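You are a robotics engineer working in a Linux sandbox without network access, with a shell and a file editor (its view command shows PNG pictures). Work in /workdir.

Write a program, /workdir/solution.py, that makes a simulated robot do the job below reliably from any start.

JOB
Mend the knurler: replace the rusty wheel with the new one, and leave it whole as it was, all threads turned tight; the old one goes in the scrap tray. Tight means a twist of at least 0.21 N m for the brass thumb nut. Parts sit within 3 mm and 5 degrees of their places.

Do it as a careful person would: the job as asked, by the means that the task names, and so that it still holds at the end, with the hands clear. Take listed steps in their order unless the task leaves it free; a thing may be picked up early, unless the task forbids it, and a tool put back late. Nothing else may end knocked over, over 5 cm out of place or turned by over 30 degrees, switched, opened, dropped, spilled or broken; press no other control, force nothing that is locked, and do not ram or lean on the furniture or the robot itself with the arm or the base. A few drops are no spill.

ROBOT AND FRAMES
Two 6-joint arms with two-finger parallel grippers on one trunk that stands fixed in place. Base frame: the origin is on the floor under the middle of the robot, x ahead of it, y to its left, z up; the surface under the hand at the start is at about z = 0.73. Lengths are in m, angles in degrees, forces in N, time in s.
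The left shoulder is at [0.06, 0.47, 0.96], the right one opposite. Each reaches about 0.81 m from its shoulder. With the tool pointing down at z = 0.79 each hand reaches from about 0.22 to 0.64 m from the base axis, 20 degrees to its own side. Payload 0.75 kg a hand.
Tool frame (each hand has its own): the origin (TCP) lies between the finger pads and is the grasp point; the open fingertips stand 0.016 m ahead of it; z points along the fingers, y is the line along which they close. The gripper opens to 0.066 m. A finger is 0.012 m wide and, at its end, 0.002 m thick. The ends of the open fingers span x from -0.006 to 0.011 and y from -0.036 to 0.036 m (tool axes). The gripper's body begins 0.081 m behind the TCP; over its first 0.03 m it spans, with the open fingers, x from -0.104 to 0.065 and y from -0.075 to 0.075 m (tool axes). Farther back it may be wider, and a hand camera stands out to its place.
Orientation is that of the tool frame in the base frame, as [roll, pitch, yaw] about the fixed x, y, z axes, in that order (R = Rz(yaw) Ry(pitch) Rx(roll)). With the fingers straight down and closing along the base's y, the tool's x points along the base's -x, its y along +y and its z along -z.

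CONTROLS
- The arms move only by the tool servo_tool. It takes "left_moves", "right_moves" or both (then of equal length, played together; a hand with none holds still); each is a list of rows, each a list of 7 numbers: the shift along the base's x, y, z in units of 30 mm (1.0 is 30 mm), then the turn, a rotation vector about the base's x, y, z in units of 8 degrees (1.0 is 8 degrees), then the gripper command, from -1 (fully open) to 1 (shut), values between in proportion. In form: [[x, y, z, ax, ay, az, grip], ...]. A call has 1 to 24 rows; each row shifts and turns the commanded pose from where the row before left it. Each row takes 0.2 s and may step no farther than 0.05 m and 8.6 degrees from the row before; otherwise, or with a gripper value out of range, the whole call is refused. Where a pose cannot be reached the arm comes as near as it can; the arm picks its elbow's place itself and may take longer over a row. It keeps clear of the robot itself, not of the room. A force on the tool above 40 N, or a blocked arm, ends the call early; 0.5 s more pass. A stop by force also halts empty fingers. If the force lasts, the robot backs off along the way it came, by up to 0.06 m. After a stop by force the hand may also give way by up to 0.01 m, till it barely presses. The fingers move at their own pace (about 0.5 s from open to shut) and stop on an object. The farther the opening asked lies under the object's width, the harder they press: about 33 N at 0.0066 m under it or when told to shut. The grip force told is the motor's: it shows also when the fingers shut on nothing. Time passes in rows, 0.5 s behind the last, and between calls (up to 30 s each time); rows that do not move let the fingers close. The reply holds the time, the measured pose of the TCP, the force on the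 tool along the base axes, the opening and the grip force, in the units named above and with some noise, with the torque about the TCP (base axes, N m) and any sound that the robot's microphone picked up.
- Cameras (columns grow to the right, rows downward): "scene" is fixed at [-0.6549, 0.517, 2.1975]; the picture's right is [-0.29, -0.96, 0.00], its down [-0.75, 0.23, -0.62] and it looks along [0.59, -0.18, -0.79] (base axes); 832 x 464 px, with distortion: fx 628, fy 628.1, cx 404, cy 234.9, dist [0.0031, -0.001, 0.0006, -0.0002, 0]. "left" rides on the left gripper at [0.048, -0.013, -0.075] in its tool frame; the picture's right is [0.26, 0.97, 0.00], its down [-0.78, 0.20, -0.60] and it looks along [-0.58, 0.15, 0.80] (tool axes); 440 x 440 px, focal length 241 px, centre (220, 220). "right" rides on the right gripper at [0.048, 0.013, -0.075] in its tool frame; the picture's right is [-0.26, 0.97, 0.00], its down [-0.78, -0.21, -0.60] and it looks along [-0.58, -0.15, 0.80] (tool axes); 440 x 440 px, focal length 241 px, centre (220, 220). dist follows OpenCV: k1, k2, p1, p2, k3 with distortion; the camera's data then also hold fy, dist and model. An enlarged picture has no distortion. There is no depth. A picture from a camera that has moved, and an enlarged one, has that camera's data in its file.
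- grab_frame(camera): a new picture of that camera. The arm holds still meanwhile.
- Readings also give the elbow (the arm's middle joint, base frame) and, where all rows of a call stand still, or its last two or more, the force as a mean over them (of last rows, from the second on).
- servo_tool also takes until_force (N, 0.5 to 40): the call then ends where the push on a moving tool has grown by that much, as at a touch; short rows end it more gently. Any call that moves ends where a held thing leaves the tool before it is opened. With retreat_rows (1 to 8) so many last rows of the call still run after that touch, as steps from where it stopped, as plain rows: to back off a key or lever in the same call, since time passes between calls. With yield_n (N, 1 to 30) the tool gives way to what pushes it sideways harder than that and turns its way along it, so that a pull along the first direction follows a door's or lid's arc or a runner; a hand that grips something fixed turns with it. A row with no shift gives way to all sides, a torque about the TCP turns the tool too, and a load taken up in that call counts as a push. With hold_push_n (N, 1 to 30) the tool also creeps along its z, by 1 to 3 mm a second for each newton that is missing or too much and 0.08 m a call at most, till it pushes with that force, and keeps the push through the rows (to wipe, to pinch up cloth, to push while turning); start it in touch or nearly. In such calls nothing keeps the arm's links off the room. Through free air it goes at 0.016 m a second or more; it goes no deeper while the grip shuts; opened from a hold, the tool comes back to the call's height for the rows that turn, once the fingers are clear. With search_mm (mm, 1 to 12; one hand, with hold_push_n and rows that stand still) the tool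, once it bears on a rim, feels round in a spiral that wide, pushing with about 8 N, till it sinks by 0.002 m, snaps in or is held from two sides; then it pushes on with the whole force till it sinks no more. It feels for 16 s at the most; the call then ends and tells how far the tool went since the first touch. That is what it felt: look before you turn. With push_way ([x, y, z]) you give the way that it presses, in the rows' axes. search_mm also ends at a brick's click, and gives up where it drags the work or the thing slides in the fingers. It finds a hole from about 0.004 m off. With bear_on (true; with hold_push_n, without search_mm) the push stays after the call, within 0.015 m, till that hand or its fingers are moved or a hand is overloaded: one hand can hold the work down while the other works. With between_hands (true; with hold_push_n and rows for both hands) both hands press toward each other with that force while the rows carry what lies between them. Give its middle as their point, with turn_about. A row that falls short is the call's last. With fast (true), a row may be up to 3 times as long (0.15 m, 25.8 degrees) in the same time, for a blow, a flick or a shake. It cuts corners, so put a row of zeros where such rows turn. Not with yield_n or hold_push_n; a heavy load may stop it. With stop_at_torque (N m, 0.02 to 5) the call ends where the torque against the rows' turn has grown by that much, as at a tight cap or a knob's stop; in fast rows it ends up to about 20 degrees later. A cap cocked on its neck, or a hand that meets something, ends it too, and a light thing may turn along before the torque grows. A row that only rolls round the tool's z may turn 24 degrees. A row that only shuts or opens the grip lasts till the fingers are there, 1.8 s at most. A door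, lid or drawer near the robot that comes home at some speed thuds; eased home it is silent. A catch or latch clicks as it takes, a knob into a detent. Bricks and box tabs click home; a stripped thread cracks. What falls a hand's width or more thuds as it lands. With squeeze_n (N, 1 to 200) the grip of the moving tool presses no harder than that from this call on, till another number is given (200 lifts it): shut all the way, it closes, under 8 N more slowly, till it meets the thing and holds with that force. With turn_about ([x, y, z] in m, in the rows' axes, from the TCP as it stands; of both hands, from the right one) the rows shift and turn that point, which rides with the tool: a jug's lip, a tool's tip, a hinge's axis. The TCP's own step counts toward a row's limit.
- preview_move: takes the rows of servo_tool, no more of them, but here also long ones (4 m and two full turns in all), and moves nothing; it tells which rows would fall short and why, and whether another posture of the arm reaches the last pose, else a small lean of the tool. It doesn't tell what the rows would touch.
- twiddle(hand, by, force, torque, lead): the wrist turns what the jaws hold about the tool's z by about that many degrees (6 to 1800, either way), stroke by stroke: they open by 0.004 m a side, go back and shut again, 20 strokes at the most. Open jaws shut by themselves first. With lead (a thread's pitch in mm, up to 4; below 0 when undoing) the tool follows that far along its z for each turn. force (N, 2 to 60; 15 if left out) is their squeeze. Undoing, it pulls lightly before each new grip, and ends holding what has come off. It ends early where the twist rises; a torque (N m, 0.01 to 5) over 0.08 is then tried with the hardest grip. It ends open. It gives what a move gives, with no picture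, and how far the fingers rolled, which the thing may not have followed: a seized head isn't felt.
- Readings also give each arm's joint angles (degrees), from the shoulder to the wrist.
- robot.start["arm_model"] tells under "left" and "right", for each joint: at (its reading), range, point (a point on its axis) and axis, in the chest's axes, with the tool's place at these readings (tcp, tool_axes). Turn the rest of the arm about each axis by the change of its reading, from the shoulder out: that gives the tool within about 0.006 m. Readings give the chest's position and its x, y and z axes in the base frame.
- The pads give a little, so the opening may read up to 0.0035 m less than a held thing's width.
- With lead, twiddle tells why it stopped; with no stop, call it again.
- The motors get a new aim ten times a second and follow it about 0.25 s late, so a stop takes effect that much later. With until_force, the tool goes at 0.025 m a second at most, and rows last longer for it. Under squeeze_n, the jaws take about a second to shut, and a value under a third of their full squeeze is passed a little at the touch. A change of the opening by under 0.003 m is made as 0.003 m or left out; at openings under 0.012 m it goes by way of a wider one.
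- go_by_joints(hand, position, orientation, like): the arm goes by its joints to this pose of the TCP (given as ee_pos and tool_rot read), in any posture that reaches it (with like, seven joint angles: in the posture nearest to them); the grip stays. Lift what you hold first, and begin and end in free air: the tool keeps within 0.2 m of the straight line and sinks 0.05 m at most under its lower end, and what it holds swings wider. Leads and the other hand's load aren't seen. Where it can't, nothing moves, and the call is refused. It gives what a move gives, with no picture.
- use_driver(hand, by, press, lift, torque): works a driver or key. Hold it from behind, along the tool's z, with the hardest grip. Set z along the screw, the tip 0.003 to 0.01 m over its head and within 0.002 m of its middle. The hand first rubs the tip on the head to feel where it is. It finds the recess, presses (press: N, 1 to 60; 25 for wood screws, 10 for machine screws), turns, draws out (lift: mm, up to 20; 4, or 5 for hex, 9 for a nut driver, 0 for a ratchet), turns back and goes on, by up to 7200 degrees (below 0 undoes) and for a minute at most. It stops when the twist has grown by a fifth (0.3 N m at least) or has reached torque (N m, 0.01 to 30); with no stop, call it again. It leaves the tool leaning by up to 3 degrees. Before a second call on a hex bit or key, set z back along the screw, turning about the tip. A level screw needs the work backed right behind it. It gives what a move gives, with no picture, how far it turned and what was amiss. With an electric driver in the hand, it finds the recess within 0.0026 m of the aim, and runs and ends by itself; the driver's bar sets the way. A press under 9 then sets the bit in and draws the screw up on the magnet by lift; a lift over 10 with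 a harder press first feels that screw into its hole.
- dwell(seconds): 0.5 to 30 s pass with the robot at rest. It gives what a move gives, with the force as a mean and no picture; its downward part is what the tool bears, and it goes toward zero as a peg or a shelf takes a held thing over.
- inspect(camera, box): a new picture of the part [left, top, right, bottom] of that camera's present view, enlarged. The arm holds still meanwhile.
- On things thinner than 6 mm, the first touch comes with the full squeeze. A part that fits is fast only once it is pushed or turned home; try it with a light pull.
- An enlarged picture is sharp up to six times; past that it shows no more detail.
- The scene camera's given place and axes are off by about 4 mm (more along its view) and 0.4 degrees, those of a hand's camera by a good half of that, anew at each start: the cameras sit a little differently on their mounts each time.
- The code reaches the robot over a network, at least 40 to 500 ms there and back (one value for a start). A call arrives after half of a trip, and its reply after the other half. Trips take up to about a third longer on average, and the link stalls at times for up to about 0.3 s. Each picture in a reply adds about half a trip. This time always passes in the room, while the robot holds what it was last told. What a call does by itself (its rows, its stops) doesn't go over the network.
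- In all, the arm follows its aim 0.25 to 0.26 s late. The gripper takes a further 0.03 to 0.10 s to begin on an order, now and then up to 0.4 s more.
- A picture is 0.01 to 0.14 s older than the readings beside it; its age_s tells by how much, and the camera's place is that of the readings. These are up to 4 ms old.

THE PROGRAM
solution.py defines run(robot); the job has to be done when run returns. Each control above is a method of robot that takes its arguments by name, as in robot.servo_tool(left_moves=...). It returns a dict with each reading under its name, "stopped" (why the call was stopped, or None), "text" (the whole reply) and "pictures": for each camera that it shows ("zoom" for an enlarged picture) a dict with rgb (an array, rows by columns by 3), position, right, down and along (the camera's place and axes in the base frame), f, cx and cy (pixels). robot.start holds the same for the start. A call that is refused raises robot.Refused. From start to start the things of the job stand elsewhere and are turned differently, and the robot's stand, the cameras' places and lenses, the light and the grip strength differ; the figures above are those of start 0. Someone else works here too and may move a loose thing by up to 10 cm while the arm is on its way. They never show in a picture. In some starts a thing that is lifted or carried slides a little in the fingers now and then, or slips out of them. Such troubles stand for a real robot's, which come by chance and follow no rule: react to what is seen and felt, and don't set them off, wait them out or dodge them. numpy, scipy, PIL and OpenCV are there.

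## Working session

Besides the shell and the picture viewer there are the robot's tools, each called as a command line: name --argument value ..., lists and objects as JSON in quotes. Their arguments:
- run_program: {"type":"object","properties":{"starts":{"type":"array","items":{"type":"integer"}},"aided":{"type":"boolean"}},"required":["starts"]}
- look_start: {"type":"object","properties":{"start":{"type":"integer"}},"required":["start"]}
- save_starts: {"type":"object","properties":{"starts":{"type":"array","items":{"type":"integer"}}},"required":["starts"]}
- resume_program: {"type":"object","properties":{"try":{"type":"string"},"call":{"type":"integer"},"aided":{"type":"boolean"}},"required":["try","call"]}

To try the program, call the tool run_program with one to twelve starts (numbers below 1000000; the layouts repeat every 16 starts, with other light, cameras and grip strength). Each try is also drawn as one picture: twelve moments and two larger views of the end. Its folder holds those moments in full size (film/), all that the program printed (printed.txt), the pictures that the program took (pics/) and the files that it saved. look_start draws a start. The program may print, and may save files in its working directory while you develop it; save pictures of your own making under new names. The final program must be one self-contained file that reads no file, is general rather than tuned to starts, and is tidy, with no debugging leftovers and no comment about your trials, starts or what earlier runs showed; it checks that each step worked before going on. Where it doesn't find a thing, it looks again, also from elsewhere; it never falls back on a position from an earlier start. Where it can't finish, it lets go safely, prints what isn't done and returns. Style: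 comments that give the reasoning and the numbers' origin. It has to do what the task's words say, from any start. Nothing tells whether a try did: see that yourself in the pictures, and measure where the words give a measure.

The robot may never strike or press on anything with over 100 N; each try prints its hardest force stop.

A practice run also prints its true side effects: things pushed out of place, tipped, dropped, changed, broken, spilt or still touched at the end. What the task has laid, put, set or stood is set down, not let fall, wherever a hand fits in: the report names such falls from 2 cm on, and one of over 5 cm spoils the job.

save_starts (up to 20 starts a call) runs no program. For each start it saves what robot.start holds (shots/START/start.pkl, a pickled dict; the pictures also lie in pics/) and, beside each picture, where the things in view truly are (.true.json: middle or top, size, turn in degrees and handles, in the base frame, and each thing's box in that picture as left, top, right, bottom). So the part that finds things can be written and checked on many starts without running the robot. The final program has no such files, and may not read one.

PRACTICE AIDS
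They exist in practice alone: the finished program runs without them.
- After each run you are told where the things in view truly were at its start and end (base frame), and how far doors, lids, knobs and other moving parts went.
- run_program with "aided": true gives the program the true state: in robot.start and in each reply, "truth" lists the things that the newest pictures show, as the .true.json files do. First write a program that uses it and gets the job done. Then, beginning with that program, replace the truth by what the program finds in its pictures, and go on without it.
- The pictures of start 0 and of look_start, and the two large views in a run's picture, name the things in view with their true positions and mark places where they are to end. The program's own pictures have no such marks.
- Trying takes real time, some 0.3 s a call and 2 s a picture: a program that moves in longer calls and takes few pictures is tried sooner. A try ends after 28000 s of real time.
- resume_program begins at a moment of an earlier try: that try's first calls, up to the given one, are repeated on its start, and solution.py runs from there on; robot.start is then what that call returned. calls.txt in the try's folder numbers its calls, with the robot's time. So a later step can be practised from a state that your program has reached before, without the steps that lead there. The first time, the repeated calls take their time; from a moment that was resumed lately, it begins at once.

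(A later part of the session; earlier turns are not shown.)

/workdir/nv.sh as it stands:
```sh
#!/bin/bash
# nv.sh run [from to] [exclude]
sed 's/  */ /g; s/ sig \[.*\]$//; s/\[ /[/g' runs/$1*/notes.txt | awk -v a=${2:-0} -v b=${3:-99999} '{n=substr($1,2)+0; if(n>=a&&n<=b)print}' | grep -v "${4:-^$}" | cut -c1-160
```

run_program --starts '[29,18,33,34,35,37,39,40,45,48,60,63]' --aided true

```text
start 29: the program ran to its end; ended at 579 s after 303 calls; force stops 0; side effects: none; picture: runs/025_start29/film.png
truly, at the start (base frame, m): bronze bush middle [0.427, -0.065, 0.751], turned -90.0 degrees; new wheel middle [0.452, 0.098, 0.741], turned -112.0 degrees; yellow bridge middle [0.427, -0.065, 0.786], turned -90.0 degrees; brass thumb nut middle [0.427, -0.007, 0.799], turned -90.0 degrees; brass thumb nut middle [0.427, -0.123, 0.799], turned -90.0 degrees; rusty wheel middle [0.427, -0.065, 0.769], turned -90.0 degrees; scrap tray top [0.434, -0.211, 0.734], turned -88.0 degrees; scrap tray middle [0.434, -0.211, 0.745], turned 92.0 degrees; stirrers middle [0.312, 0.24, 0.738], turned -6.0 degrees; black lids middle [0.437, 0.24, 0.738], turned -90.0 degrees; sample box right front ear middle [0.306, 0.33, 0.731], turned to -0.0 degrees (shut 90.0, open 0.0); red plug middle [0.495, -0.508, 0.737], turned 180.0 degrees; blue plug middle [0.455, -0.544, 0.737], turned 180.0 degrees; leaflet middle [0.683, -0.046, 0.863], turned -86.0 degrees; sample box right side middle [0.408, 0.33, 0.731], turned to 0.0 degrees (shut 90.0, open 0.0); yellow plug middle [0.575, -0.508, 0.737], turned 180.0 degrees
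truly, at the end (base frame, m): bronze bush middle [0.427, -0.065, 0.751], turned -90.0 degrees; new wheel middle [0.427, -0.065, 0.769], turned -124.0 degrees; yellow bridge middle [0.427, -0.065, 0.786], turned -90.0 degrees; brass thumb nut middle [0.427, -0.007, 0.799], turned 124.0 degrees; brass thumb nut middle [0.427, -0.123, 0.799], turned 122.0 degrees; rusty wheel middle [0.44, -0.209, 0.745], turned -29.0 degrees; sample box right side middle [0.408, 0.33, 0.731], turned to 0.0 degrees (shut 90.0, open 0.0); stirrers middle [0.312, 0.24, 0.738], turned -6.0 degrees; black lids middle [0.437, 0.24, 0.738], turned -90.0 degrees; blue plug middle [0.455, -0.544, 0.737], turned 180.0 degrees; sample box right back ear middle [0.508, 0.33, 0.731], turned to 0.0 degrees (shut 90.0, open 0.0); red plug middle [0.495, -0.508, 0.737], turned 180.0 degrees; scrap tray middle [0.434, -0.211, 0.745], turned 92.0 degrees; black plug middle [0.535, -0.544, 0.737], turned 180.0 degrees; yellow plug middle [0.575, -0.508, 0.737], turned 180.0 degrees; sample box right lid wing middle [0.606, 0.34, 0.731], turned to 0.0 degrees (shut 90.0, open 0.0)
truly, parts that move: sample box right front ear turns from 90 (shut) to 0 (open) degrees: -0 at the start, -0 to -0 on the way, -0 at the end; sample box right side turns from 90 (shut) to 0 (open) degrees: 0 at the start, 0 to 0 on the way, 0 at the end; sample box wall top turns from 90 (shut) to 0 (open) degrees: -0 at the start, -0 to -0 on the way, -0 at the end; sample box inner wall turns from 90 (shut) to 0 (open) degrees: 0 at the start, 0 to 0 on the way, 0 at the end; sample box front wall turns from 90 (shut) to 0 (open) degrees: -0 at the start, -0 to -0 on the way, -0 at the end; sample box left side turns from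 90 (shut) to 0 (open) degrees: 0 at the start, 0 to 0 on the way, 0 at the end; sample box back wall turns from 90 (shut) to 0 (open) degrees: -0 at the start, -0 to -0 on the way, -0 at the end; sample box right back ear turns from 90 (shut) to 0 (open) degrees: 0 at the start, 0 to 0 on the way, 0 at the end

start 18: the program ran to its end; ended at 568 s after 326 calls; force stops 0; side effects: none; picture: runs/025_start18/film.png
truly, at the start (base frame, m): new wheel middle [0.418, 0.199, 0.741], turned 180.0 degrees; yellow bridge middle [0.427, 0.035, 0.786], turned -90.0 degrees; brass thumb nut middle [0.427, 0.093, 0.799], turned -90.0 degrees; brass thumb nut middle [0.427, -0.023, 0.799], turned -90.0 degrees; rusty wheel middle [0.427, 0.035, 0.769], turned -90.0 degrees; scrap tray top [0.348, -0.128, 0.734], turned -168.0 degrees; scrap tray middle [0.348, -0.128, 0.745], turned 12.0 degrees; stirrers middle [0.312, 0.34, 0.738], turned -6.0 degrees; black lids middle [0.437, 0.34, 0.738], turned -90.0 degrees; sample box right front ear middle [0.306, 0.43, 0.731], turned to -0.0 degrees (shut 90.0, open 0.0); sample box right side middle [0.408, 0.43, 0.731], turned to 0.0 degrees (shut 90.0, open 0.0)
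truly, at the end (base frame, m): new wheel middle [0.427, 0.035, 0.769], turned 163.0 degrees; yellow bridge middle [0.427, 0.035, 0.786], turned -90.0 degrees; brass thumb nut middle [0.427, 0.093, 0.799], turned 36.0 degrees; brass thumb nut middle [0.427, -0.023, 0.799], turned 125.0 degrees; rusty wheel middle [0.348, -0.128, 0.745], turned -132.0 degrees; scrap tray top [0.348, -0.127, 0.734], turned -168.0 degrees; stirrers middle [0.312, 0.34, 0.738], turned -6.0 degrees; sample box right front ear middle [0.306, 0.43, 0.731], turned to -0.0 degrees (shut 90.0, open 0.0); sample box right side middle [0.408, 0.43, 0.731], turned to 0.0 degrees (shut 90.0, open 0.0); sample box inner wall middle [0.255, 0.55, 0.731], turned to 0.0 degrees (shut 90.0, open 0.0); sample box wall top middle [0.281, 0.55, 0.731], turned to -0.0 degrees (shut 90.0, open 0.0); sample box front wall middle [0.308, 0.55, 0.731], turned to -0.0 degrees (shut 90.0, open 0.0); black lids middle [0.437, 0.34, 0.738], turned -90.0 degrees; blue plug middle [0.455, -0.444, 0.737], turned 180.0 degrees; sample box middle [0.408, 0.55, 0.731], turned -90.0 degrees; red plug middle [0.495, -0.408, 0.737], turned 180.0 degrees
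truly, parts that move: sample box right front ear turns from 90 (shut) to 0 (open) degrees: -0 at the start, -0 to -0 on the way, -0 at the end; sample box right side turns from 90 (shut) to 0 (open) degrees: 0 at the start, 0 to 0 on the way, 0 at the end; sample box inner wall turns from 90 (shut) to 0 (open) degrees: 0 at the start, 0 to 0 on the way, 0 at the end; sample box wall top turns from 90 (shut) to 0 (open) degrees: -0 at the start, -0 to -0 on the way, -0 at the end; sample box front wall turns from 90 (shut) to 0 (open) degrees: -0 at the start, -0 to -0 on the way, -0 at the end; sample box right back ear turns from 90 (shut) to 0 (open) degrees: 0 at the start, 0 to 0 on the way, 0 at the end; sample box right lid wing turns from 90 (shut) to 0 (open) degrees: 0 at the start, 0 to 0 on the way, 0 at the end; sample box back wall turns from 90 (shut) to 0 (open) degrees: -0 at the start, -0 to -0 on the way, -0 at the end
Trying again: a thumb nut did not catch its thread
Trying again: a thumb nut is no longer where it was

start 33: the program ran to its end; ended at 591 s after 326 calls; force stops 0; side effects: none; picture: runs/025_start33/film.png
truly, at the start (base frame, m): new wheel middle [0.286, 0.094, 0.741], turned -63.0 degrees; yellow bridge middle [0.377, 0.035, 0.786], turned -90.0 degrees; brass thumb nut middle [0.377, 0.093, 0.799], turned -90.0 degrees; brass thumb nut middle [0.377, -0.023, 0.799], turned -90.0 degrees; rusty wheel middle [0.377, 0.035, 0.769], turned -90.0 degrees; scrap tray top [0.359, -0.128, 0.734], turned 77.0 degrees; black lids middle [0.387, 0.34, 0.738], turned -90.0 degrees; stirrers middle [0.262, 0.34, 0.738], turned -6.0 degrees; scrap tray middle [0.359, -0.128, 0.745], turned -103.0 degrees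; leaflet middle [0.672, 0.069, 0.863], turned -71.0 degrees; sample box right side middle [0.358, 0.43, 0.731], turned to 0.0 degrees (shut 90.0, open 0.0); sample box right front ear middle [0.256, 0.43, 0.731], turned to -0.0 degrees (shut 90.0, open 0.0); sample box right back ear middle [0.458, 0.43, 0.731], turned to 0.0 degrees (shut 90.0, open 0.0)
truly, at the end (base frame, m): new wheel middle [0.377, 0.035, 0.769], turned -62.0 degrees; yellow bridge middle [0.377, 0.035, 0.786], turned -90.0 degrees; brass thumb nut middle [0.377, 0.093, 0.799], turned 37.0 degrees; brass thumb nut middle [0.377, -0.023, 0.799], turned 101.0 degrees; rusty wheel middle [0.361, -0.127, 0.745], turned -75.0 degrees; scrap tray top [0.359, -0.128, 0.734], turned 77.0 degrees; stirrers middle [0.262, 0.34, 0.738], turned -6.0 degrees; sample box right front ear middle [0.256, 0.43, 0.731], turned to -0.0 degrees (shut 90.0, open 0.0); sample box right side middle [0.358, 0.43, 0.731], turned to 0.0 degrees (shut 90.0, open 0.0); black lids middle [0.387, 0.34, 0.738], turned -90.0 degrees; blue plug middle [0.405, -0.444, 0.737], turned 180.0 degrees; sample box front wall middle [0.258, 0.55, 0.731], turned to -0.0 degrees (shut 90.0, open 0.0); sample box wall top middle [0.231, 0.55, 0.731], turned to -0.0 degrees (shut 90.0, open 0.0); sample box inner wall middle [0.205, 0.55, 0.731], turned to 0.0 degrees (shut 90.0, open 0.0); red plug middle [0.445, -0.408, 0.737], turned 180.0 degrees; sample box middle [0.358, 0.55, 0.731], turned -90.0 degrees
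truly, parts that move: sample box right side turns from 90 (shut) to 0 (open) degrees: 0 at the start, 0 to 0 on the way, 0 at the end; sample box right front ear turns from 90 (shut) to 0 (open) degrees: -0 at the start, -0 to -0 on the way, -0 at the end; sample box right back ear turns from 90 (shut) to 0 (open) degrees: 0 at the start, 0 to 0 on the way, 0 at the end; sample box front wall turns from 90 (shut) to 0 (open) degrees: -0 at the start, -0 to -0 on the way, -0 at the end; sample box wall top turns from 90 (shut) to 0 (open) degrees: -0 at the start, -0 to -0 on the way, -0 at the end; sample box inner wall turns from 90 (shut) to 0 (open) degrees: 0 at the start, 0 to 0 on the way, 0 at the end; sample box right lid wing turns from 90 (shut) to 0 (open) degrees: 0 at the start, 0 to 0 on the way, 0 at the end; sample box back wall turns from 90 (shut) to 0 (open) degrees: -0 at the start, -0 to -0 on the way, -0 at the end
Trying again: the left hand was stopped: stopped in row 6 (left hand): the held thing left the tool; the commanded pose is now the measured one

start 34: the program ran to its end; ended at 630 s after 306 calls; force stops 0; side effects: none; picture: runs/025_start34/film.png
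truly, at the start (base frame, m): new wheel middle [0.418, 0.199, 0.741], turned 180.0 degrees; yellow bridge middle [0.427, 0.035, 0.786], turned -90.0 degrees; brass thumb nut middle [0.427, 0.093, 0.799], turned -90.0 degrees; brass thumb nut middle [0.427, -0.023, 0.799], turned -90.0 degrees; rusty wheel middle [0.427, 0.035, 0.769], turned -90.0 degrees; scrap tray top [0.348, -0.128, 0.734], turned -168.0 degrees; scrap tray middle [0.348, -0.128, 0.745], turned 12.0 degrees; black lids middle [0.437, 0.34, 0.738], turned -90.0 degrees; stirrers middle [0.312, 0.34, 0.738], turned -6.0 degrees; sample box right side middle [0.408, 0.43, 0.731], turned to 0.0 degrees (shut 90.0, open 0.0); sample box right back ear middle [0.508, 0.43, 0.731], turned to 0.0 degrees (shut 90.0, open 0.0); sample box right front ear middle [0.306, 0.43, 0.731], turned to -0.0 degrees (shut 90.0, open 0.0); sample box right lid wing middle [0.607, 0.44, 0.731], turned to 0.0 degrees (shut 90.0, open 0.0); leaflet middle [0.698, -0.007, 0.863], turned -94.0 degrees; sample box middle [0.408, 0.55, 0.731], turned -90.0 degrees; blue plug middle [0.455, -0.444, 0.737], turned 180.0 degrees
truly, at the end (base frame, m): new wheel middle [0.427, 0.035, 0.769], turned 166.0 degrees; yellow bridge middle [0.427, 0.035, 0.786], turned -90.0 degrees; brass thumb nut middle [0.427, 0.093, 0.799], turned 37.0 degrees; brass thumb nut middle [0.427, -0.023, 0.799], turned 125.0 degrees; rusty wheel middle [0.347, -0.129, 0.745], turned -135.0 degrees; scrap tray top [0.348, -0.127, 0.734], turned -168.0 degrees; stirrers middle [0.312, 0.34, 0.738], turned -6.0 degrees; sample box right front ear middle [0.306, 0.43, 0.731], turned to -0.0 degrees (shut 90.0, open 0.0); sample box right side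 middle [0.408, 0.43, 0.731], turned to 0.0 degrees (shut 90.0, open 0.0); sample box front wall middle [0.308, 0.55, 0.731], turned to -0.0 degrees (shut 90.0, open 0.0); black lids middle [0.437, 0.34, 0.738], turned -90.0 degrees; blue plug middle [0.455, -0.444, 0.737], turned 180.0 degrees; sample box middle [0.408, 0.55, 0.731], turned -90.0 degrees; red plug middle [0.495, -0.408, 0.737], turned 180.0 degrees; sample box right back ear middle [0.508, 0.43, 0.731], turned to 0.0 degrees (shut 90.0, open 0.0); black plug middle [0.535, -0.444, 0.737], turned 180.0 degrees
truly, parts that move: sample box right side turns from 90 (shut) to 0 (open) degrees: 0 at the start, 0 to 0 on the way, 0 at the end; sample box right back ear turns from 90 (shut) to 0 (open) degrees: 0 at the start, 0 to 0 on the way, 0 at the end; sample box right front ear turns from 90 (shut) to 0 (open) degrees: -0 at the start, -0 to -0 on the way, -0 at the end; sample box right lid wing turns from 90 (shut) to 0 (open) degrees: 0 at the start, 0 to 0 on the way, 0 at the end; sample box front wall turns from 90 (shut) to 0 (open) degrees: -0 at the start, -0 to -0 on the way, -0 at the end; sample box back wall turns from 90 (shut) to 0 (open) degrees: -0 at the start, -0 to -0 on the way, -0 at the end

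start 35: the program ran to its end; ended at 548 s after 293 calls; force stops 0; side effects: none; picture: runs/025_start35/film.png
truly, at the start (base frame, m): new wheel middle [0.357, 0.152, 0.741], turned -170.0 degrees; yellow bridge middle [0.377, -0.065, 0.786], turned -90.0 degrees; brass thumb nut middle [0.377, -0.007, 0.799], turned -90.0 degrees; brass thumb nut middle [0.377, -0.123, 0.799], turned -90.0 degrees; rusty wheel middle [0.377, -0.065, 0.769], turned -90.0 degrees; scrap tray top [0.378, -0.241, 0.734], turned 76.0 degrees; scrap tray middle [0.378, -0.241, 0.745], turned -104.0 degrees; black lids middle [0.387, 0.24, 0.738], turned -90.0 degrees; stirrers middle [0.262, 0.24, 0.738], turned -6.0 degrees; red plug middle [0.445, -0.508, 0.737], turned 180.0 degrees; yellow plug middle [0.525, -0.508, 0.737], turned 180.0 degrees; leaflet middle [0.628, -0.066, 0.863], turned -87.0 degrees; blue plug middle [0.405, -0.544, 0.737], turned 180.0 degrees; black plug middle [0.485, -0.544, 0.737], turned 180.0 degrees; sample box right side middle [0.358, 0.33, 0.731], turned to 0.0 degrees (shut 90.0, open 0.0); green plug middle [0.565, -0.544, 0.737], turned 180.0 degrees
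truly, at the end (base frame, m): new wheel middle [0.377, -0.065, 0.769], turned 179.0 degrees; yellow bridge middle [0.377, -0.065, 0.786], turned -90.0 degrees; brass thumb nut middle [0.377, -0.007, 0.799], turned 109.0 degrees; brass thumb nut middle [0.377, -0.123, 0.799], turned 120.0 degrees; rusty wheel middle [0.376, -0.24, 0.745], turned -60.0 degrees; scrap tray top [0.378, -0.241, 0.734], turned 76.0 degrees; sample box front wall middle [0.258, 0.45, 0.731], turned to -0.0 degrees (shut 90.0, open 0.0); sample box wall top middle [0.231, 0.45, 0.731], turned to -0.0 degrees (shut 90.0, open 0.0); sample box right front ear middle [0.256, 0.33, 0.731], turned to -0.0 degrees (shut 90.0, open 0.0); sample box inner wall middle [0.205, 0.45, 0.731], turned to 0.0 degrees (shut 90.0, open 0.0); sample box middle [0.358, 0.45, 0.731], turned -90.0 degrees; sample box right side middle [0.358, 0.33, 0.731], turned to 0.0 degrees (shut 90.0, open 0.0); stirrers middle [0.262, 0.24, 0.738], turned -6.0 degrees; sample box left front ear middle [0.256, 0.57, 0.731], turned to -0.0 degrees (shut 90.0, open 0.0); scrap tray middle [0.378, -0.241, 0.745], turned -104.0 degrees; sample box left side middle [0.358, 0.57, 0.731], turned to 0.0 degrees (shut 90.0, open 0.0)
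truly, parts that move: sample box right side turns from 90 (shut) to 0 (open) degrees: 0 at the start, 0 to 0 on the way, 0 at the end; sample box front wall turns from 90 (shut) to 0 (open) degrees: -0 at the start, -0 to -0 on the way, -0 at the end; sample box wall top turns from 90 (shut) to 0 (open) degrees: -0 at the start, -0 to -0 on the way, -0 at the end; sample box right front ear turns from 90 (shut) to 0 (open) degrees: -0 at the start, -0 to -0 on the way, -0 at the end; sample box inner wall turns from 90 (shut) to 0 (open) degrees: 0 at the start, 0 to 0 on the way, 0 at the end; sample box left front ear turns from 90 (shut) to 0 (open) degrees: -0 at the start, -0 to -0 on the way, -0 at the end; sample box left side turns from 90 (shut) to 0 (open) degrees: 0 at the start, 0 to 0 on the way, 0 at the end; sample box right back ear turns from 90 (shut) to 0 (open) degrees: 0 at the start, 0 to 0 on the way, 0 at the end

start 37: the program ran to its end; ended at 554 s after 324 calls; force stops 0; side effects: none; picture: runs/025_start37/film.png
truly, at the start (base frame, m): new wheel middle [0.383, 0.004, 0.741], turned -108.0 degrees; yellow bridge middle [0.419, 0.115, 0.786], turned -45.0 degrees; brass thumb nut middle [0.378, 0.156, 0.799], turned -45.0 degrees; brass thumb nut middle [0.46, 0.074, 0.799], turned -45.0 degrees; rusty wheel middle [0.419, 0.115, 0.769], turned -45.0 degrees; scrap tray top [0.546, -0.032, 0.734], turned 126.0 degrees; leaflet middle [0.628, 0.3, 0.863], turned -49.0 degrees; scrap tray middle [0.546, -0.032, 0.745], turned -54.0 degrees; sample box right lid wing middle [0.259, 0.528, 0.731], turned to 0.0 degrees (shut 90.0, open 0.0)
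truly, at the end (base frame, m): new wheel middle [0.419, 0.115, 0.769], turned -92.0 degrees; yellow bridge middle [0.418, 0.115, 0.786], turned -44.0 degrees; brass thumb nut middle [0.378, 0.156, 0.799], turned 116.0 degrees; brass thumb nut middle [0.46, 0.074, 0.799], turned 118.0 degrees; rusty wheel middle [0.549, -0.028, 0.745], turned -121.0 degrees; scrap tray top [0.546, -0.032, 0.734], turned 126.0 degrees; leaflet middle [0.628, 0.3, 0.863], turned -49.0 degrees; leaflet middle [0.342, 0.766, 0.863], turned -45.0 degrees
truly, parts that move: sample box right lid wing turns from 90 (shut) to 0 (open) degrees: 0 at the start, 0 to 0 on the way, 0 at the end; sample box right side turns from 90 (shut) to 0 (open) degrees: 0 at the start, 0 to 0 on the way, 0 at the end; sample box right back ear turns from 90 (shut) to 0 (open) degrees: 0 at the start, 0 to 0 on the way, 0 at the end

start 39: the program ran to its end; ended at 550 s after 369 calls; force stops 0; side effects: none; picture: runs/025_start39/film.png
truly, at the start (base frame, m): new wheel middle [0.324, -0.062, 0.741], turned 52.0 degrees; yellow bridge middle [0.477, -0.115, 0.786], turned -90.0 degrees; brass thumb nut middle [0.477, -0.057, 0.799], turned -90.0 degrees; brass thumb nut middle [0.477, -0.173, 0.799], turned -90.0 degrees; rusty wheel middle [0.477, -0.115, 0.769], turned -90.0 degrees; scrap tray top [0.482, -0.285, 0.734], turned 91.0 degrees; stirrers middle [0.362, 0.19, 0.738], turned -6.0 degrees; scrap tray middle [0.482, -0.285, 0.745], turned -89.0 degrees; black lids middle [0.487, 0.19, 0.738], turned -90.0 degrees; sample box right front ear middle [0.356, 0.28, 0.731], turned to -0.0 degrees (shut 90.0, open 0.0); sample box right side middle [0.458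, 0.28, 0.731], turned to 0.0 degrees (shut 90.0, open 0.0)
truly, at the end (base frame, m): new wheel middle [0.477, -0.115, 0.769], turned 96.0 degrees; yellow bridge middle [0.477, -0.115, 0.786], turned -90.0 degrees; brass thumb nut middle [0.477, -0.057, 0.799], turned -176.0 degrees; brass thumb nut middle [0.323, -0.321, 0.738], turned -15.0 degrees; rusty wheel middle [0.484, -0.283, 0.745], turned -61.0 degrees; scrap tray top [0.483, -0.285, 0.734], turned 91.0 degrees; sample box inner wall middle [0.305, 0.4, 0.731], turned to 0.0 degrees (shut 90.0, open 0.0); sample box wall top middle [0.331, 0.4, 0.731], turned to -0.0 degrees (shut 90.0, open 0.0); sample box front wall middle [0.358, 0.4, 0.731], turned to -0.0 degrees (shut 90.0, open 0.0); sample box left front ear middle [0.356, 0.52, 0.731], turned to -0.0 degrees (shut 90.0, open 0.0); sample box right front ear middle [0.356, 0.28, 0.731], turned to -0.0 degrees (shut 90.0, open 0.0); sample box middle [0.458, 0.4, 0.731], turned -90.0 degrees; white lids middle [0.367, 0.61, 0.738], turned -90.0 degrees; sample box left side middle [0.458, 0.52, 0.731], turned to 0.0 degrees (shut 90.0, open 0.0); sample box right side middle [0.458, 0.28, 0.731], turned to 0.0 degrees (shut 90.0, open 0.0); stirrers middle [0.362, 0.19, 0.738], turned -6.0 degrees
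truly, parts that move: sample box right front ear turns from 90 (shut) to 0 (open) degrees: -0 at the start, -0 to -0 on the way, -0 at the end; sample box right side turns from 90 (shut) to 0 (open) degrees: 0 at the start, 0 to 0 on the way, 0 at the end; sample box inner wall turns from 90 (shut) to 0 (open) degrees: 0 at the start, 0 to 0 on the way, 0 at the end; sample box wall top turns from 90 (shut) to 0 (open) degrees: -0 at the start, -0 to -0 on the way, -0 at the end; sample box front wall turns from 90 (shut) to 0 (open) degrees: -0 at the start, -0 to -0 on the way, -0 at the end; sample box left front ear turns from 90 (shut) to 0 (open) degrees: -0 at the start, -0 to -0 on the way, -0 at the end; sample box left side turns from 90 (shut) to 0 (open) degrees: 0 at the start, 0 to 0 on the way, 0 at the end; sample box right back ear turns from 90 (shut) to 0 (open) degrees: 0 at the start, 0 to 0 on the way, 0 at the end
Trying again: the right hand was stopped: stopped in row 7 (right hand): the held thing left the tool; the commanded pose is now the measured one
Trying again: a thumb nut did not catch its thread
Trying again: a thumb nut did not catch its thread
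Trying again: a thumb nut did not catch its thread
Trying again: a thumb nut did not catch its thread
Trying again: a thumb nut did not catch its thread
Trying again: a thumb nut did not catch its thread
Stopped, because too much went wrong with a thumb nut. Not done: screw on the second thumb nut.

start 40: the program ran to its end; ended at 558 s after 304 calls; force stops 0; side effects: none; picture: runs/025_start40/film.png
truly, at the start (base frame, m): new wheel middle [0.267, 0.181, 0.741], turned -37.0 degrees; yellow bridge middle [0.377, 0.085, 0.786], turned -90.0 degrees; brass thumb nut middle [0.377, 0.143, 0.799], turned -90.0 degrees; brass thumb nut middle [0.377, 0.027, 0.799], turned -90.0 degrees; rusty wheel middle [0.377, 0.085, 0.769], turned -90.0 degrees; scrap tray top [0.32, -0.097, 0.734], turned 71.0 degrees; scrap tray middle [0.32, -0.097, 0.745], turned -109.0 degrees; black lids middle [0.387, 0.39, 0.738], turned -90.0 degrees; sample box right back ear middle [0.458, 0.48, 0.731], turned to 0.0 degrees (shut 90.0, open 0.0); sample box right side middle [0.358, 0.48, 0.731], turned to 0.0 degrees (shut 90.0, open 0.0); stirrers middle [0.262, 0.39, 0.738], turned -6.0 degrees; sample box right lid wing middle [0.556, 0.49, 0.731], turned to 0.0 degrees (shut 90.0, open 0.0); leaflet middle [0.618, 0.122, 0.863], turned -100.0 degrees; sample box right front ear middle [0.256, 0.48, 0.731], turned to -0.0 degrees (shut 90.0, open 0.0); sample box back wall middle [0.458, 0.6, 0.731], turned to -0.0 degrees (shut 90.0, open 0.0); sample box middle [0.358, 0.6, 0.731], turned -90.0 degrees
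truly, at the end (base frame, m): new wheel middle [0.377, 0.085, 0.769], turned 8.0 degrees; yellow bridge middle [0.377, 0.085, 0.786], turned -90.0 degrees; brass thumb nut middle [0.377, 0.143, 0.799], turned 32.0 degrees; brass thumb nut middle [0.377, 0.027, 0.799], turned 39.0 degrees; rusty wheel middle [0.322, -0.103, 0.745], turned -121.0 degrees; scrap tray top [0.321, -0.097, 0.734], turned 71.0 degrees; stirrers middle [0.262, 0.39, 0.738], turned -6.0 degrees; black lids middle [0.387, 0.39, 0.738], turned -90.0 degrees; sample box right side middle [0.358, 0.48, 0.731], turned to 0.0 degrees (shut 90.0, open 0.0); blue plug middle [0.405, -0.394, 0.737], turned 180.0 degrees; red plug middle [0.445, -0.358, 0.737], turned 180.0 degrees; sample box right back ear middle [0.458, 0.48, 0.731], turned to 0.0 degrees (shut 90.0, open 0.0); black plug middle [0.485, -0.394, 0.737], turned 180.0 degrees; sample box middle [0.358, 0.6, 0.731], turned -90.0 degrees; yellow plug middle [0.525, -0.358, 0.737], turned 180.0 degrees; sample box back wall middle [0.458, 0.6, 0.731], turned to -0.0 degrees (shut 90.0, open 0.0)
truly, parts that move: sample box right back ear turns from 90 (shut) to 0 (open) degrees: 0 at the start, 0 to 0 on the way, 0 at the end; sample box right side turns from 90 (shut) to 0 (open) degrees: 0 at the start, 0 to 0 on the way, 0 at the end; sample box right lid wing turns from 90 (shut) to 0 (open) degrees: 0 at the start, 0 to 0 on the way, 0 at the end; sample box right front ear turns from 90 (shut) to 0 (open) degrees: -0 at the start, -0 to -0 on the way, -0 at the end; sample box back wall turns from 90 (shut) to 0 (open) degrees: -0 at the start, -0 to -0 on the way, -0 at the end; sample box front wall turns from 90 (shut) to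 0 (open) degrees: -0 at the start, -0 to -0 on the way, -0 at the end; sample box lid turns from 90 (shut) to 0 (open) degrees: 0 at the start, 0 to 0 on the way, 0 at the end

start 45: the program ran to its end; ended at 321 s after 256 calls; force stops 0; side effects: none; picture: runs/025_start45/film.png
truly, at the start (base frame, m): new wheel middle [0.452, 0.098, 0.741], turned -112.0 degrees; yellow bridge middle [0.427, -0.065, 0.786], turned -90.0 degrees; brass thumb nut middle [0.427, -0.007, 0.799], turned -90.0 degrees; brass thumb nut middle [0.427, -0.123, 0.799], turned -90.0 degrees; rusty wheel middle [0.427, -0.065, 0.769], turned -90.0 degrees; scrap tray top [0.434, -0.211, 0.734], turned -88.0 degrees; scrap tray middle [0.434, -0.211, 0.745], turned 92.0 degrees; stirrers middle [0.312, 0.24, 0.738], turned -6.0 degrees; black lids middle [0.437, 0.24, 0.738], turned -90.0 degrees; sample box right front ear middle [0.306, 0.33, 0.731], turned to -0.0 degrees (shut 90.0, open 0.0); sample box right side middle [0.408, 0.33, 0.731], turned to 0.0 degrees (shut 90.0, open 0.0); leaflet middle [0.683, -0.046, 0.863], turned -86.0 degrees; sample box right back ear middle [0.508, 0.33, 0.731], turned to 0.0 degrees (shut 90.0, open 0.0); red plug middle [0.495, -0.508, 0.737], turned 180.0 degrees
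truly, at the end (base frame, m): bronze bush middle [0.427, -0.065, 0.751], turned -90.0 degrees; new wheel middle [0.432, -0.09, 0.769], turned -142.0 degrees; yellow bridge middle [0.335, -0.089, 0.735], turned -90.0 degrees; brass thumb nut middle [0.31, -0.219, 0.738], turned 14.0 degrees; brass thumb nut middle [0.282, -0.149, 0.738], turned 36.0 degrees; rusty wheel middle [0.437, -0.21, 0.745], turned -45.0 degrees; scrap tray top [0.435, -0.211, 0.734], turned -88.0 degrees; sample box wall top middle [0.281, 0.45, 0.731], turned to -0.0 degrees (shut 90.0, open 0.0); sample box inner wall middle [0.255, 0.45, 0.731], turned to 0.0 degrees (shut 90.0, open 0.0); sample box front wall middle [0.308, 0.45, 0.731], turned to -0.0 degrees (shut 90.0, open 0.0); sample box right front ear middle [0.306, 0.33, 0.731], turned to -0.0 degrees (shut 90.0, open 0.0); sample box middle [0.408, 0.45, 0.731], turned -90.0 degrees; sample box right side middle [0.408, 0.33, 0.731], turned to 0.0 degrees (shut 90.0, open 0.0); stirrers middle [0.312, 0.24, 0.738], turned -6.0 degrees; sample box left front ear middle [0.306, 0.57, 0.731], turned to -0.0 degrees (shut 90.0, open 0.0); sample box left side middle [0.408, 0.57, 0.731], turned to 0.0 degrees (shut 90.0, open 0.0)
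truly, parts that move: sample box right front ear turns from 90 (shut) to 0 (open) degrees: -0 at the start, -0 to -0 on the way, -0 at the end; sample box right side turns from 90 (shut) to 0 (open) degrees: 0 at the start, 0 to 0 on the way, 0 at the end; sample box right back ear turns from 90 (shut) to 0 (open) degrees: 0 at the start, 0 to 0 on the way, 0 at the end; sample box wall top turns from 90 (shut) to 0 (open) degrees: -0 at the start, -0 to -0 on the way, -0 at the end; sample box inner wall turns from 90 (shut) to 0 (open) degrees: 0 at the start, 0 to 0 on the way, 0 at the end; sample box front wall turns from 90 (shut) to 0 (open) degrees: -0 at the start, -0 to -0 on the way, -0 at the end; sample box left side turns from 90 (shut) to 0 (open) degrees: 0 at the start, 0 to 0 on the way, 0 at the end; sample box left front ear turns from 90 (shut) to 0 (open) degrees: -0 at the start, -0 to -0 on the way, -0 at the end
Trying again: the new wheel does not sit in its place
Stopped, because the new wheel was not found. Not done: put in the new wheel, put back the bridge, screw on the first thumb nut, screw on the second thumb nut.

start 48: the program ran to its end; ended at 446 s after 283 calls; force stops 0; side effects: none; picture: runs/025_start48/film.png
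truly, at the start (base frame, m): new wheel middle [0.239, 0.137, 0.741], turned -37.0 degrees; yellow bridge middle [0.277, 0.256, 0.786], turned -45.0 degrees; brass thumb nut middle [0.236, 0.297, 0.799], turned -45.0 degrees; brass thumb nut middle [0.318, 0.215, 0.799], turned -45.0 degrees; rusty wheel middle [0.277, 0.256, 0.769], turned -45.0 degrees; scrap tray top [0.386, 0.087, 0.734], turned 129.0 degrees; scrap tray middle [0.386, 0.087, 0.745], turned -51.0 degrees; leaflet middle [0.439, 0.491, 0.863], turned -55.0 degrees; red plug middle [0.639, -0.009, 0.737], turned -135.0 degrees; blue plug middle [0.636, -0.063, 0.737], turned -135.0 degrees; black plug middle [0.692, -0.006, 0.737], turned -135.0 degrees; yellow plug middle [0.695, 0.048, 0.737], turned -135.0 degrees
truly, at the end (base frame, m): new wheel middle [0.277, 0.256, 0.769], turned -83.0 degrees; yellow bridge middle [0.277, 0.256, 0.786], turned -45.0 degrees; brass thumb nut middle [0.236, 0.297, 0.804], turned -86.0 degrees; brass thumb nut middle [0.274, 0.441, 0.738], turned 97.0 degrees; rusty wheel middle [0.39, 0.084, 0.745], turned -61.0 degrees; scrap tray top [0.387, 0.087, 0.734], turned 129.0 degrees; leaflet middle [0.439, 0.491, 0.863], turned -55.0 degrees; sample box right lid wing middle [0.118, 0.669, 0.731], turned to 0.0 degrees (shut 90.0, open 0.0); scrap tray middle [0.387, 0.087, 0.745], turned -51.0 degrees
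truly, parts that move: sample box right lid wing turns from 90 (shut) to 0 (open) degrees: 0 at the start, 0 to 0 on the way, 0 at the end; sample box lid turns from 90 (shut) to 0 (open) degrees: 0 at the start, 0 to 0 on the way, 0 at the end; sample box back wall turns from 90 (shut) to 0 (open) degrees: -0 at the start, -0 to -0 on the way, -0 at the end; sample box lid flap turns from 90 (shut) to 0 (open) degrees: 0 at the start, 0 to 0 on the way, 0 at the end
Trying again: a thumb nut did not catch its thread
Trying again: the left hand was stopped: stopped in row 1 (left hand): the held thing left the tool; the commanded pose is now the measured one
Trying again: the left hand was stopped: stopped in row 2 (left hand): the held thing left the tool; the commanded pose is now the measured one
Trying again: the left hand was stopped: stopped in row 2 (left hand): the held thing left the tool; the commanded pose is now the measured one
Trying again: the left hand was stopped: stopped in row 2 (left hand): the held thing left the tool; the commanded pose is now the measured one
Trying again: the left hand was stopped: stopped in row 2 (left hand): the held thing left the tool; the commanded pose is now the measured one
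Stopped, because too much went wrong with a thumb nut. Not done: screw on the first thumb nut, screw on the second thumb nut.

start 60: the program ran to its end; ended at 572 s after 295 calls; force stops 0; side effects: none; picture: runs/025_start60/film.png
truly, at the start (base frame, m): new wheel middle [0.414, 0.146, 0.741], turned 58.0 degrees; yellow bridge middle [0.377, -0.015, 0.786], turned -90.0 degrees; brass thumb nut middle [0.377, 0.043, 0.799], turned -90.0 degrees; brass thumb nut middle [0.377, -0.073, 0.799], turned -90.0 degrees; rusty wheel middle [0.377, -0.015, 0.769], turned -90.0 degrees; scrap tray top [0.337, -0.203, 0.734], turned 74.0 degrees; scrap tray middle [0.337, -0.203, 0.745], turned -106.0 degrees; stirrers middle [0.262, 0.29, 0.738], turned -6.0 degrees; leaflet middle [0.641, -0.006, 0.863], turned -79.0 degrees; black lids middle [0.387, 0.29, 0.738], turned -90.0 degrees; sample box right front ear middle [0.256, 0.38, 0.731], turned to -0.0 degrees (shut 90.0, open 0.0)
truly, at the end (base frame, m): new wheel middle [0.377, -0.015, 0.769], turned 41.0 degrees; yellow bridge middle [0.377, -0.015, 0.786], turned -90.0 degrees; brass thumb nut middle [0.377, 0.043, 0.799], turned 40.0 degrees; brass thumb nut middle [0.377, -0.073, 0.799], turned 109.0 degrees; rusty wheel middle [0.332, -0.204, 0.745], turned -73.0 degrees; scrap tray top [0.337, -0.202, 0.734], turned 74.0 degrees; sample box right front ear middle [0.256, 0.38, 0.731], turned to -0.0 degrees (shut 90.0, open 0.0); sample box right side middle [0.358, 0.38, 0.731], turned to 0.0 degrees (shut 90.0, open 0.0); sample box front wall middle [0.258, 0.5, 0.731], turned to -0.0 degrees (shut 90.0, open 0.0); stirrers middle [0.262, 0.29, 0.738], turned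 -6.0 degrees; sample box wall top middle [0.231, 0.5, 0.731], turned to -0.0 degrees (shut 90.0, open 0.0); sample box inner wall middle [0.205, 0.5, 0.731], turned to 0.0 degrees (shut 90.0, open 0.0); sample box middle [0.358, 0.5, 0.731], turned -90.0 degrees; black lids middle [0.387, 0.29, 0.738], turned -90.0 degrees; blue plug middle [0.405, -0.494, 0.737], turned 180.0 degrees; red plug middle [0.445, -0.458, 0.737], turned 180.0 degrees
truly, parts that move: sample box right front ear turns from 90 (shut) to 0 (open) degrees: -0 at the start, -0 to -0 on the way, -0 at the end; sample box right side turns from 90 (shut) to 0 (open) degrees: 0 at the start, 0 to 0 on the way, 0 at the end; sample box front wall turns from 90 (shut) to 0 (open) degrees: -0 at the start, -0 to -0 on the way, -0 at the end; sample box wall top turns from 90 (shut) to 0 (open) degrees: -0 at the start, -0 to -0 on the way, -0 at the end; sample box inner wall turns from 90 (shut) to 0 (open) degrees: 0 at the start, 0 to 0 on the way, 0 at the end; sample box right back ear turns from 90 (shut) to 0 (open) degrees: 0 at the start, 0 to 0 on the way, 0 at the end; sample box right lid wing turns from 90 (shut) to 0 (open) degrees: 0 at the start, 0 to 0 on the way, 0 at the end; sample box back wall turns from 90 (shut) to 0 (open) degrees: -0 at the start, -0 to -0 on the way, -0 at the end

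start 63: the program ran to its end; ended at 571 s after 334 calls; force stops 0; side effects: none; picture: runs/025_start63/film.png
truly, at the start (base frame, m): bronze bush middle [0.427, 0.035, 0.751], turned -90.0 degrees; new wheel middle [0.345, 0.153, 0.741], turned 38.0 degrees; yellow bridge middle [0.427, 0.035, 0.786], turned -90.0 degrees; brass thumb nut middle [0.427, 0.093, 0.799], turned -90.0 degrees; brass thumb nut middle [0.427, -0.023, 0.799], turned -90.0 degrees; rusty wheel middle [0.427, 0.035, 0.769], turned -90.0 degrees; scrap tray top [0.389, -0.131, 0.734], turned 99.0 degrees; scrap tray middle [0.389, -0.131, 0.745], turned -81.0 degrees; leaflet middle [0.582, 0.144, 0.863], turned -90.0 degrees; stirrers middle [0.312, 0.34, 0.738], turned -6.0 degrees; black lids middle [0.437, 0.34, 0.738], turned -90.0 degrees; sample box right front ear middle [0.306, 0.43, 0.731], turned to -0.0 degrees (shut 90.0, open 0.0); sample box right side middle [0.408, 0.43, 0.731], turned to 0.0 degrees (shut 90.0, open 0.0); red plug middle [0.495, -0.408, 0.737], turned 180.0 degrees
truly, at the end (base frame, m): bronze bush middle [0.427, 0.035, 0.751], turned -91.0 degrees; new wheel middle [0.427, 0.035, 0.769], turned -6.0 degrees; yellow bridge middle [0.427, 0.036, 0.786], turned -90.0 degrees; brass thumb nut middle [0.427, 0.093, 0.799], turned 21.0 degrees; brass thumb nut middle [0.427, -0.023, 0.799], turned 122.0 degrees; rusty wheel middle [0.391, -0.128, 0.745], turned 179.0 degrees; stirrers middle [0.312, 0.34, 0.738], turned -6.0 degrees; black lids middle [0.437, 0.34, 0.738], turned -90.0 degrees; blue plug middle [0.455, -0.444, 0.737], turned 180.0 degrees; red plug middle [0.495, -0.408, 0.737], turned 180.0 degrees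; black plug middle [0.535, -0.444, 0.737], turned 180.0 degrees; yellow plug middle [0.575, -0.408, 0.737], turned 180.0 degrees; scrap tray middle [0.389, -0.131, 0.745], turned -81.0 degrees; sample box right lid wing middle [0.606, 0.44, 0.731], turned to 0.0 degrees (shut 90.0, open 0.0); green plug middle [0.615, -0.444, 0.737], turned 180.0 degrees; leaflet middle [0.582, 0.144, 0.863], turned -90.0 degrees
truly, parts that move: sample box right front ear turns from 90 (shut) to 0 (open) degrees: -0 at the start, -0 to -0 on the way, -0 at the end; sample box right side turns from 90 (shut) to 0 (open) degrees: 0 at the start, 0 to 0 on the way, 0 at the end; sample box wall top turns from 90 (shut) to 0 (open) degrees: -0 at the start, -0 to -0 on the way, -0 at the end; sample box inner wall turns from 90 (shut) to 0 (open) degrees: 0 at the start, 0 to 0 on the way, 0 at the end; sample box front wall turns from 90 (shut) to 0 (open) degrees: -0 at the start, -0 to -0 on the way, -0 at the end; sample box right back ear turns from 90 (shut) to 0 (open) degrees: 0 at the start, 0 to 0 on the way, 0 at the end; sample box right lid wing turns from 90 (shut) to 0 (open) degrees: 0 at the start, 0 to 0 on the way, 0 at the end; sample box back wall turns from 90 (shut) to 0 (open) degrees: -0 at the start, -0 to -0 on the way, -0 at the end
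Trying again: the fingers missed a thumb nut
```

```bash
cd /workdir; ./nv.sh 025_start39 250 9999 'regrip\|stroke' | cut -c1-130 | head -90
```

```text
[256] met -148.9
[260] wrung 0.3 -17.4
[263] regain [0.01 -1.44 -3.82 -0.22 2.24 1.27] [0.03 -0.64 -0.83 -0.03 -0.03 0.03] [3.3 3.5 10.9 1.03 -1.09 0.02]
[265] fix right False True 0.4811 300 err [-5.42 3.42 -1.61 -2.3 1.99 -0.35]
[266] check a thumb nut 0.8279 66 [0.6 -0.11 -1.7 -0.15 1.04 0. ]
[266] leg a thumb nut right 1.837 lean 0 True take 30 put [58. -0. 61.] 90
[269] check a thumb nut 0.5396 43 [1.46 -1.52 -8.62 -0.12 0.11 -1.37]
[273] grip a thumb nut right 0.0289 [0.36 0.27 1.81 -0.09 -0.58 -0.03] 33.1
[274] lifted 0.0289 [-0.13 -1.6 0.21 -0.04 -0.58 -0.37] [-0.4, 0.1, -4.3]
[276] fix right False True 0.7852 386 err [-6.1 3.57 0.8 -2.29 1.16 -0.35]
[277] held a thumb nut 0.3703 27 [-0.64 -0.17 -1.77 0.06 -0.19 -0. ]
[280] fix right False True 0.6896 254 err [-6.48 5.52 1.48 -2.54 0.94 -0.11]
[280] close [-0.3 1.86 0.68 -0.25 -0.21 0.25]
[281] fix right False True 0.7203 264 err [-6.81 5.16 0.46 -2.55 0.89 -0.05]
[281] close [-0.31 -0.36 -1.02 -0.01 -0.05 0.06]
[283] lined True [-0.31 -0.42 1.53 -0.79 -0.57 -0.13]
[284] peck [-0.29 -0.76 -4.47 -0.89 -0.38 -0.33] [-1.8, -1.1, 0.6]
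[285] started [1.17 0.03 2.04 0.9 -3.23 -159.8 ] [2.4, 2.6, -0.9]
[286] pull 12.3 1.032 [4.5, 3.6, -3.0] 0.0281
[286] SETBACK a thumb nut did not catch its thread
[287] leg a thumb nut right 1.848 lean 0.771 True take None put [58. -0. 61.] 90
[289] fix right False True 0.7895 381 err [-5.89 4.36 0.25 -2.39 1.04 -0.12]
[290] held a thumb nut 0.4194 30 [0.14 -0.02 -0.07 -0.01 0.11 -0. ]
[293] fix right False True 0.7024 251 err [-6.71 5.09 1.82 -2.51 0.91 -0.05]
[293] close [-0.77 0.68 1.57 -0.12 -0.13 0.08]
[300] lined True [0.31 0.22 2.56 -0.55 -0.34 -0.04]
[301] peck [-0.57 -0.12 -2.44 -0.65 -0.14 -0.04] [0.0, 1.2, 1.2]
[302] started [-0.85 -0.7 3.76 -0.03 -2.87 -159.31] [2.1, 1.4, -1.1]
[303] pull 12.26 0.6609 [0.7, 0.4, -3.9] 0.0281
[303] SETBACK a thumb nut did not catch its thread
[304] leg a thumb nut right 1.889 lean 0.6653 True take None put [58. -0. 61.] 90
[306] fix right False True 0.7974 386 err [-5.86 4.18 0.17 -2.41 1.11 -0.16]
[307] held a thumb nut 0.393 29 [0.16 -0. -0.05 -0.01 0.17 -0. ]
[310] fix right False True 0.6893 248 err [-7.22 5.13 1.67 -2.56 0.98 -0.05]
[310] close [-1.31 0.89 1.5 -0.15 -0.13 0.12]
[311] fix right False True 0.7098 255 err [-7.05 5.29 0.64 -2.56 0.94 -0.04]
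[311] close [0.19 0.16 -1.03 -0. -0.04 0.01]
[317] lined True [0.1 -0.1 2.23 -0.86 -0.4 -0.03]
[318] peck [1.43 0.86 -2.87 -0.46 -1. -0.03] [0.8, 1.1, 3.4]
[319] started [2.42 -0.58 5.33 1.33 -2.63 -160.09] [-4.3, -2.3, 0.4]
[320] pull 12.31 0.6173 [0.8, 0.3, -3.9] 0.0281
[320] SETBACK a thumb nut did not catch its thread
[321] leg a thumb nut right 1.924 lean 0.4993 True take None put [58. -0. 61.] 90
[323] fix right False True 0.784 373 err [-6.25 4.32 0.25 -2.43 1.11 -0.12]
[324] held a thumb nut 0.3036 23 [-0.33 0.32 -1.69 0.09 -3.87 0.01]
[327] fix right False True 0.7073 264 err [-6.6 5.15 1.49 -2.6 0.91 -0.05]
[327] close [-0.28 0.76 1.24 -0.17 -0.2 0.07]
[330] lined True [0.02 -0.2 3.72 -1.03 0.08 -0.01]
[331] peck [2. 1.24 0.71 -0.63 -0.42 0.03] [0.3, 1.7, 9.8]
[332] started [3.35 1.62 7.31 -0.28 -5.49 -58.99] [0.7, 0.8, 0.4]
[333] pull 12.37 0.4769 [3.2, 2.8, -3.4] 0.0281
[334] pull 4.124 0.9942 [2.8, 3.0, -3.9] 0.0281
[334] SETBACK a thumb nut did not catch its thread
[335] leg a thumb nut right 2.722 lean 4.371 True take None put [58. -0. 61.] 90
[337] fix right False True 0.8095 383 err [-5.28 3.77 0.86 -2.56 1.03 -0.37]
[338] held a thumb nut 0.3807 23 [-0.1 0.15 -0.3 0.05 -0.87 0.01]
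[341] fix right False True 0.7115 254 err [-6.32 4.86 1.79 -2.64 0.83 -0.16]
[341] close [-0.96 1.05 0.94 -0.09 -0.2 0.22]
[343] lined True [-0.05 -0.29 2.33 -0.8 -0.24 0.11]
[344] peck [1.32 0.68 1.32 -0.6 -0.74 0.06] [-0.2, -0.4, 8.7]
[345] started [0.54 1.46 3.53 -0.63 -6.31 -59.29] [1.9, 1.4, -1.5]
[346] pull 12.32 0.7386 [1.7, 2.0, -3.4] 0.0281
[346] SETBACK a thumb nut did not catch its thread
[347] leg a thumb nut right 2.961 lean 5.242 True take None put [58. -0. 61.] 90
[349] fix right False True 0.8105 387 err [-5.44 3.94 0.82 -2.57 0.96 -0.24]
[350] held a thumb nut 0.3446 22 [0.11 0.06 -0.18 0.03 -0.29 0. ]
[353] fix right False True 0.7338 273 err [-6.15 4.7 1.88 -2.63 0.86 -0.11]
[353] close [-0.67 0.74 1.06 -0.06 -0.1 0.12]
[355] lined True [-0.23 -0.49 2.12 -0.71 0.24 -0.19]
[356] peck [-0.49 2.08 -0.7 -0.2 -0.15 -0.06] [0.3, -0.1, 6.6]
[357] started [0.16 1.28 3.49 -0.4 -6.08 -59.26] [-1.6, -3.1, -1.0]
[358] pull 12.31 0.8446 [5.7, 3.3, -3.4] 0.0281
[358] SETBACK a thumb nut did not catch its thread
[358] GAVE UP too much went wrong with a thumb nut
[358] leg a thumb nut right 0.009029 lean 5.535 True take None put [200.31 -152.88 0. ] 30
[362] held a thumb nut 0.2374 17 [0.99 0.28 -1.48 0.07 -2.31 0.01]
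[364] press 4 {} None [-0.7, 0.5, 5.7] 0.0281
[364] down a thumb nut [-3.74 -3.66 3.51 -0.06 0.58 -0.03]
[367] regain [-0.1 -0.89 -0.36 -0.52 -0.38 0.56] [0.01 -1.23 -0.6 0.05 0.24 -0.11] [4.9 2.9 8.7 0.81 -1.38 0.15]
[369] real 731 s cpu 15 clock [549.8]
```

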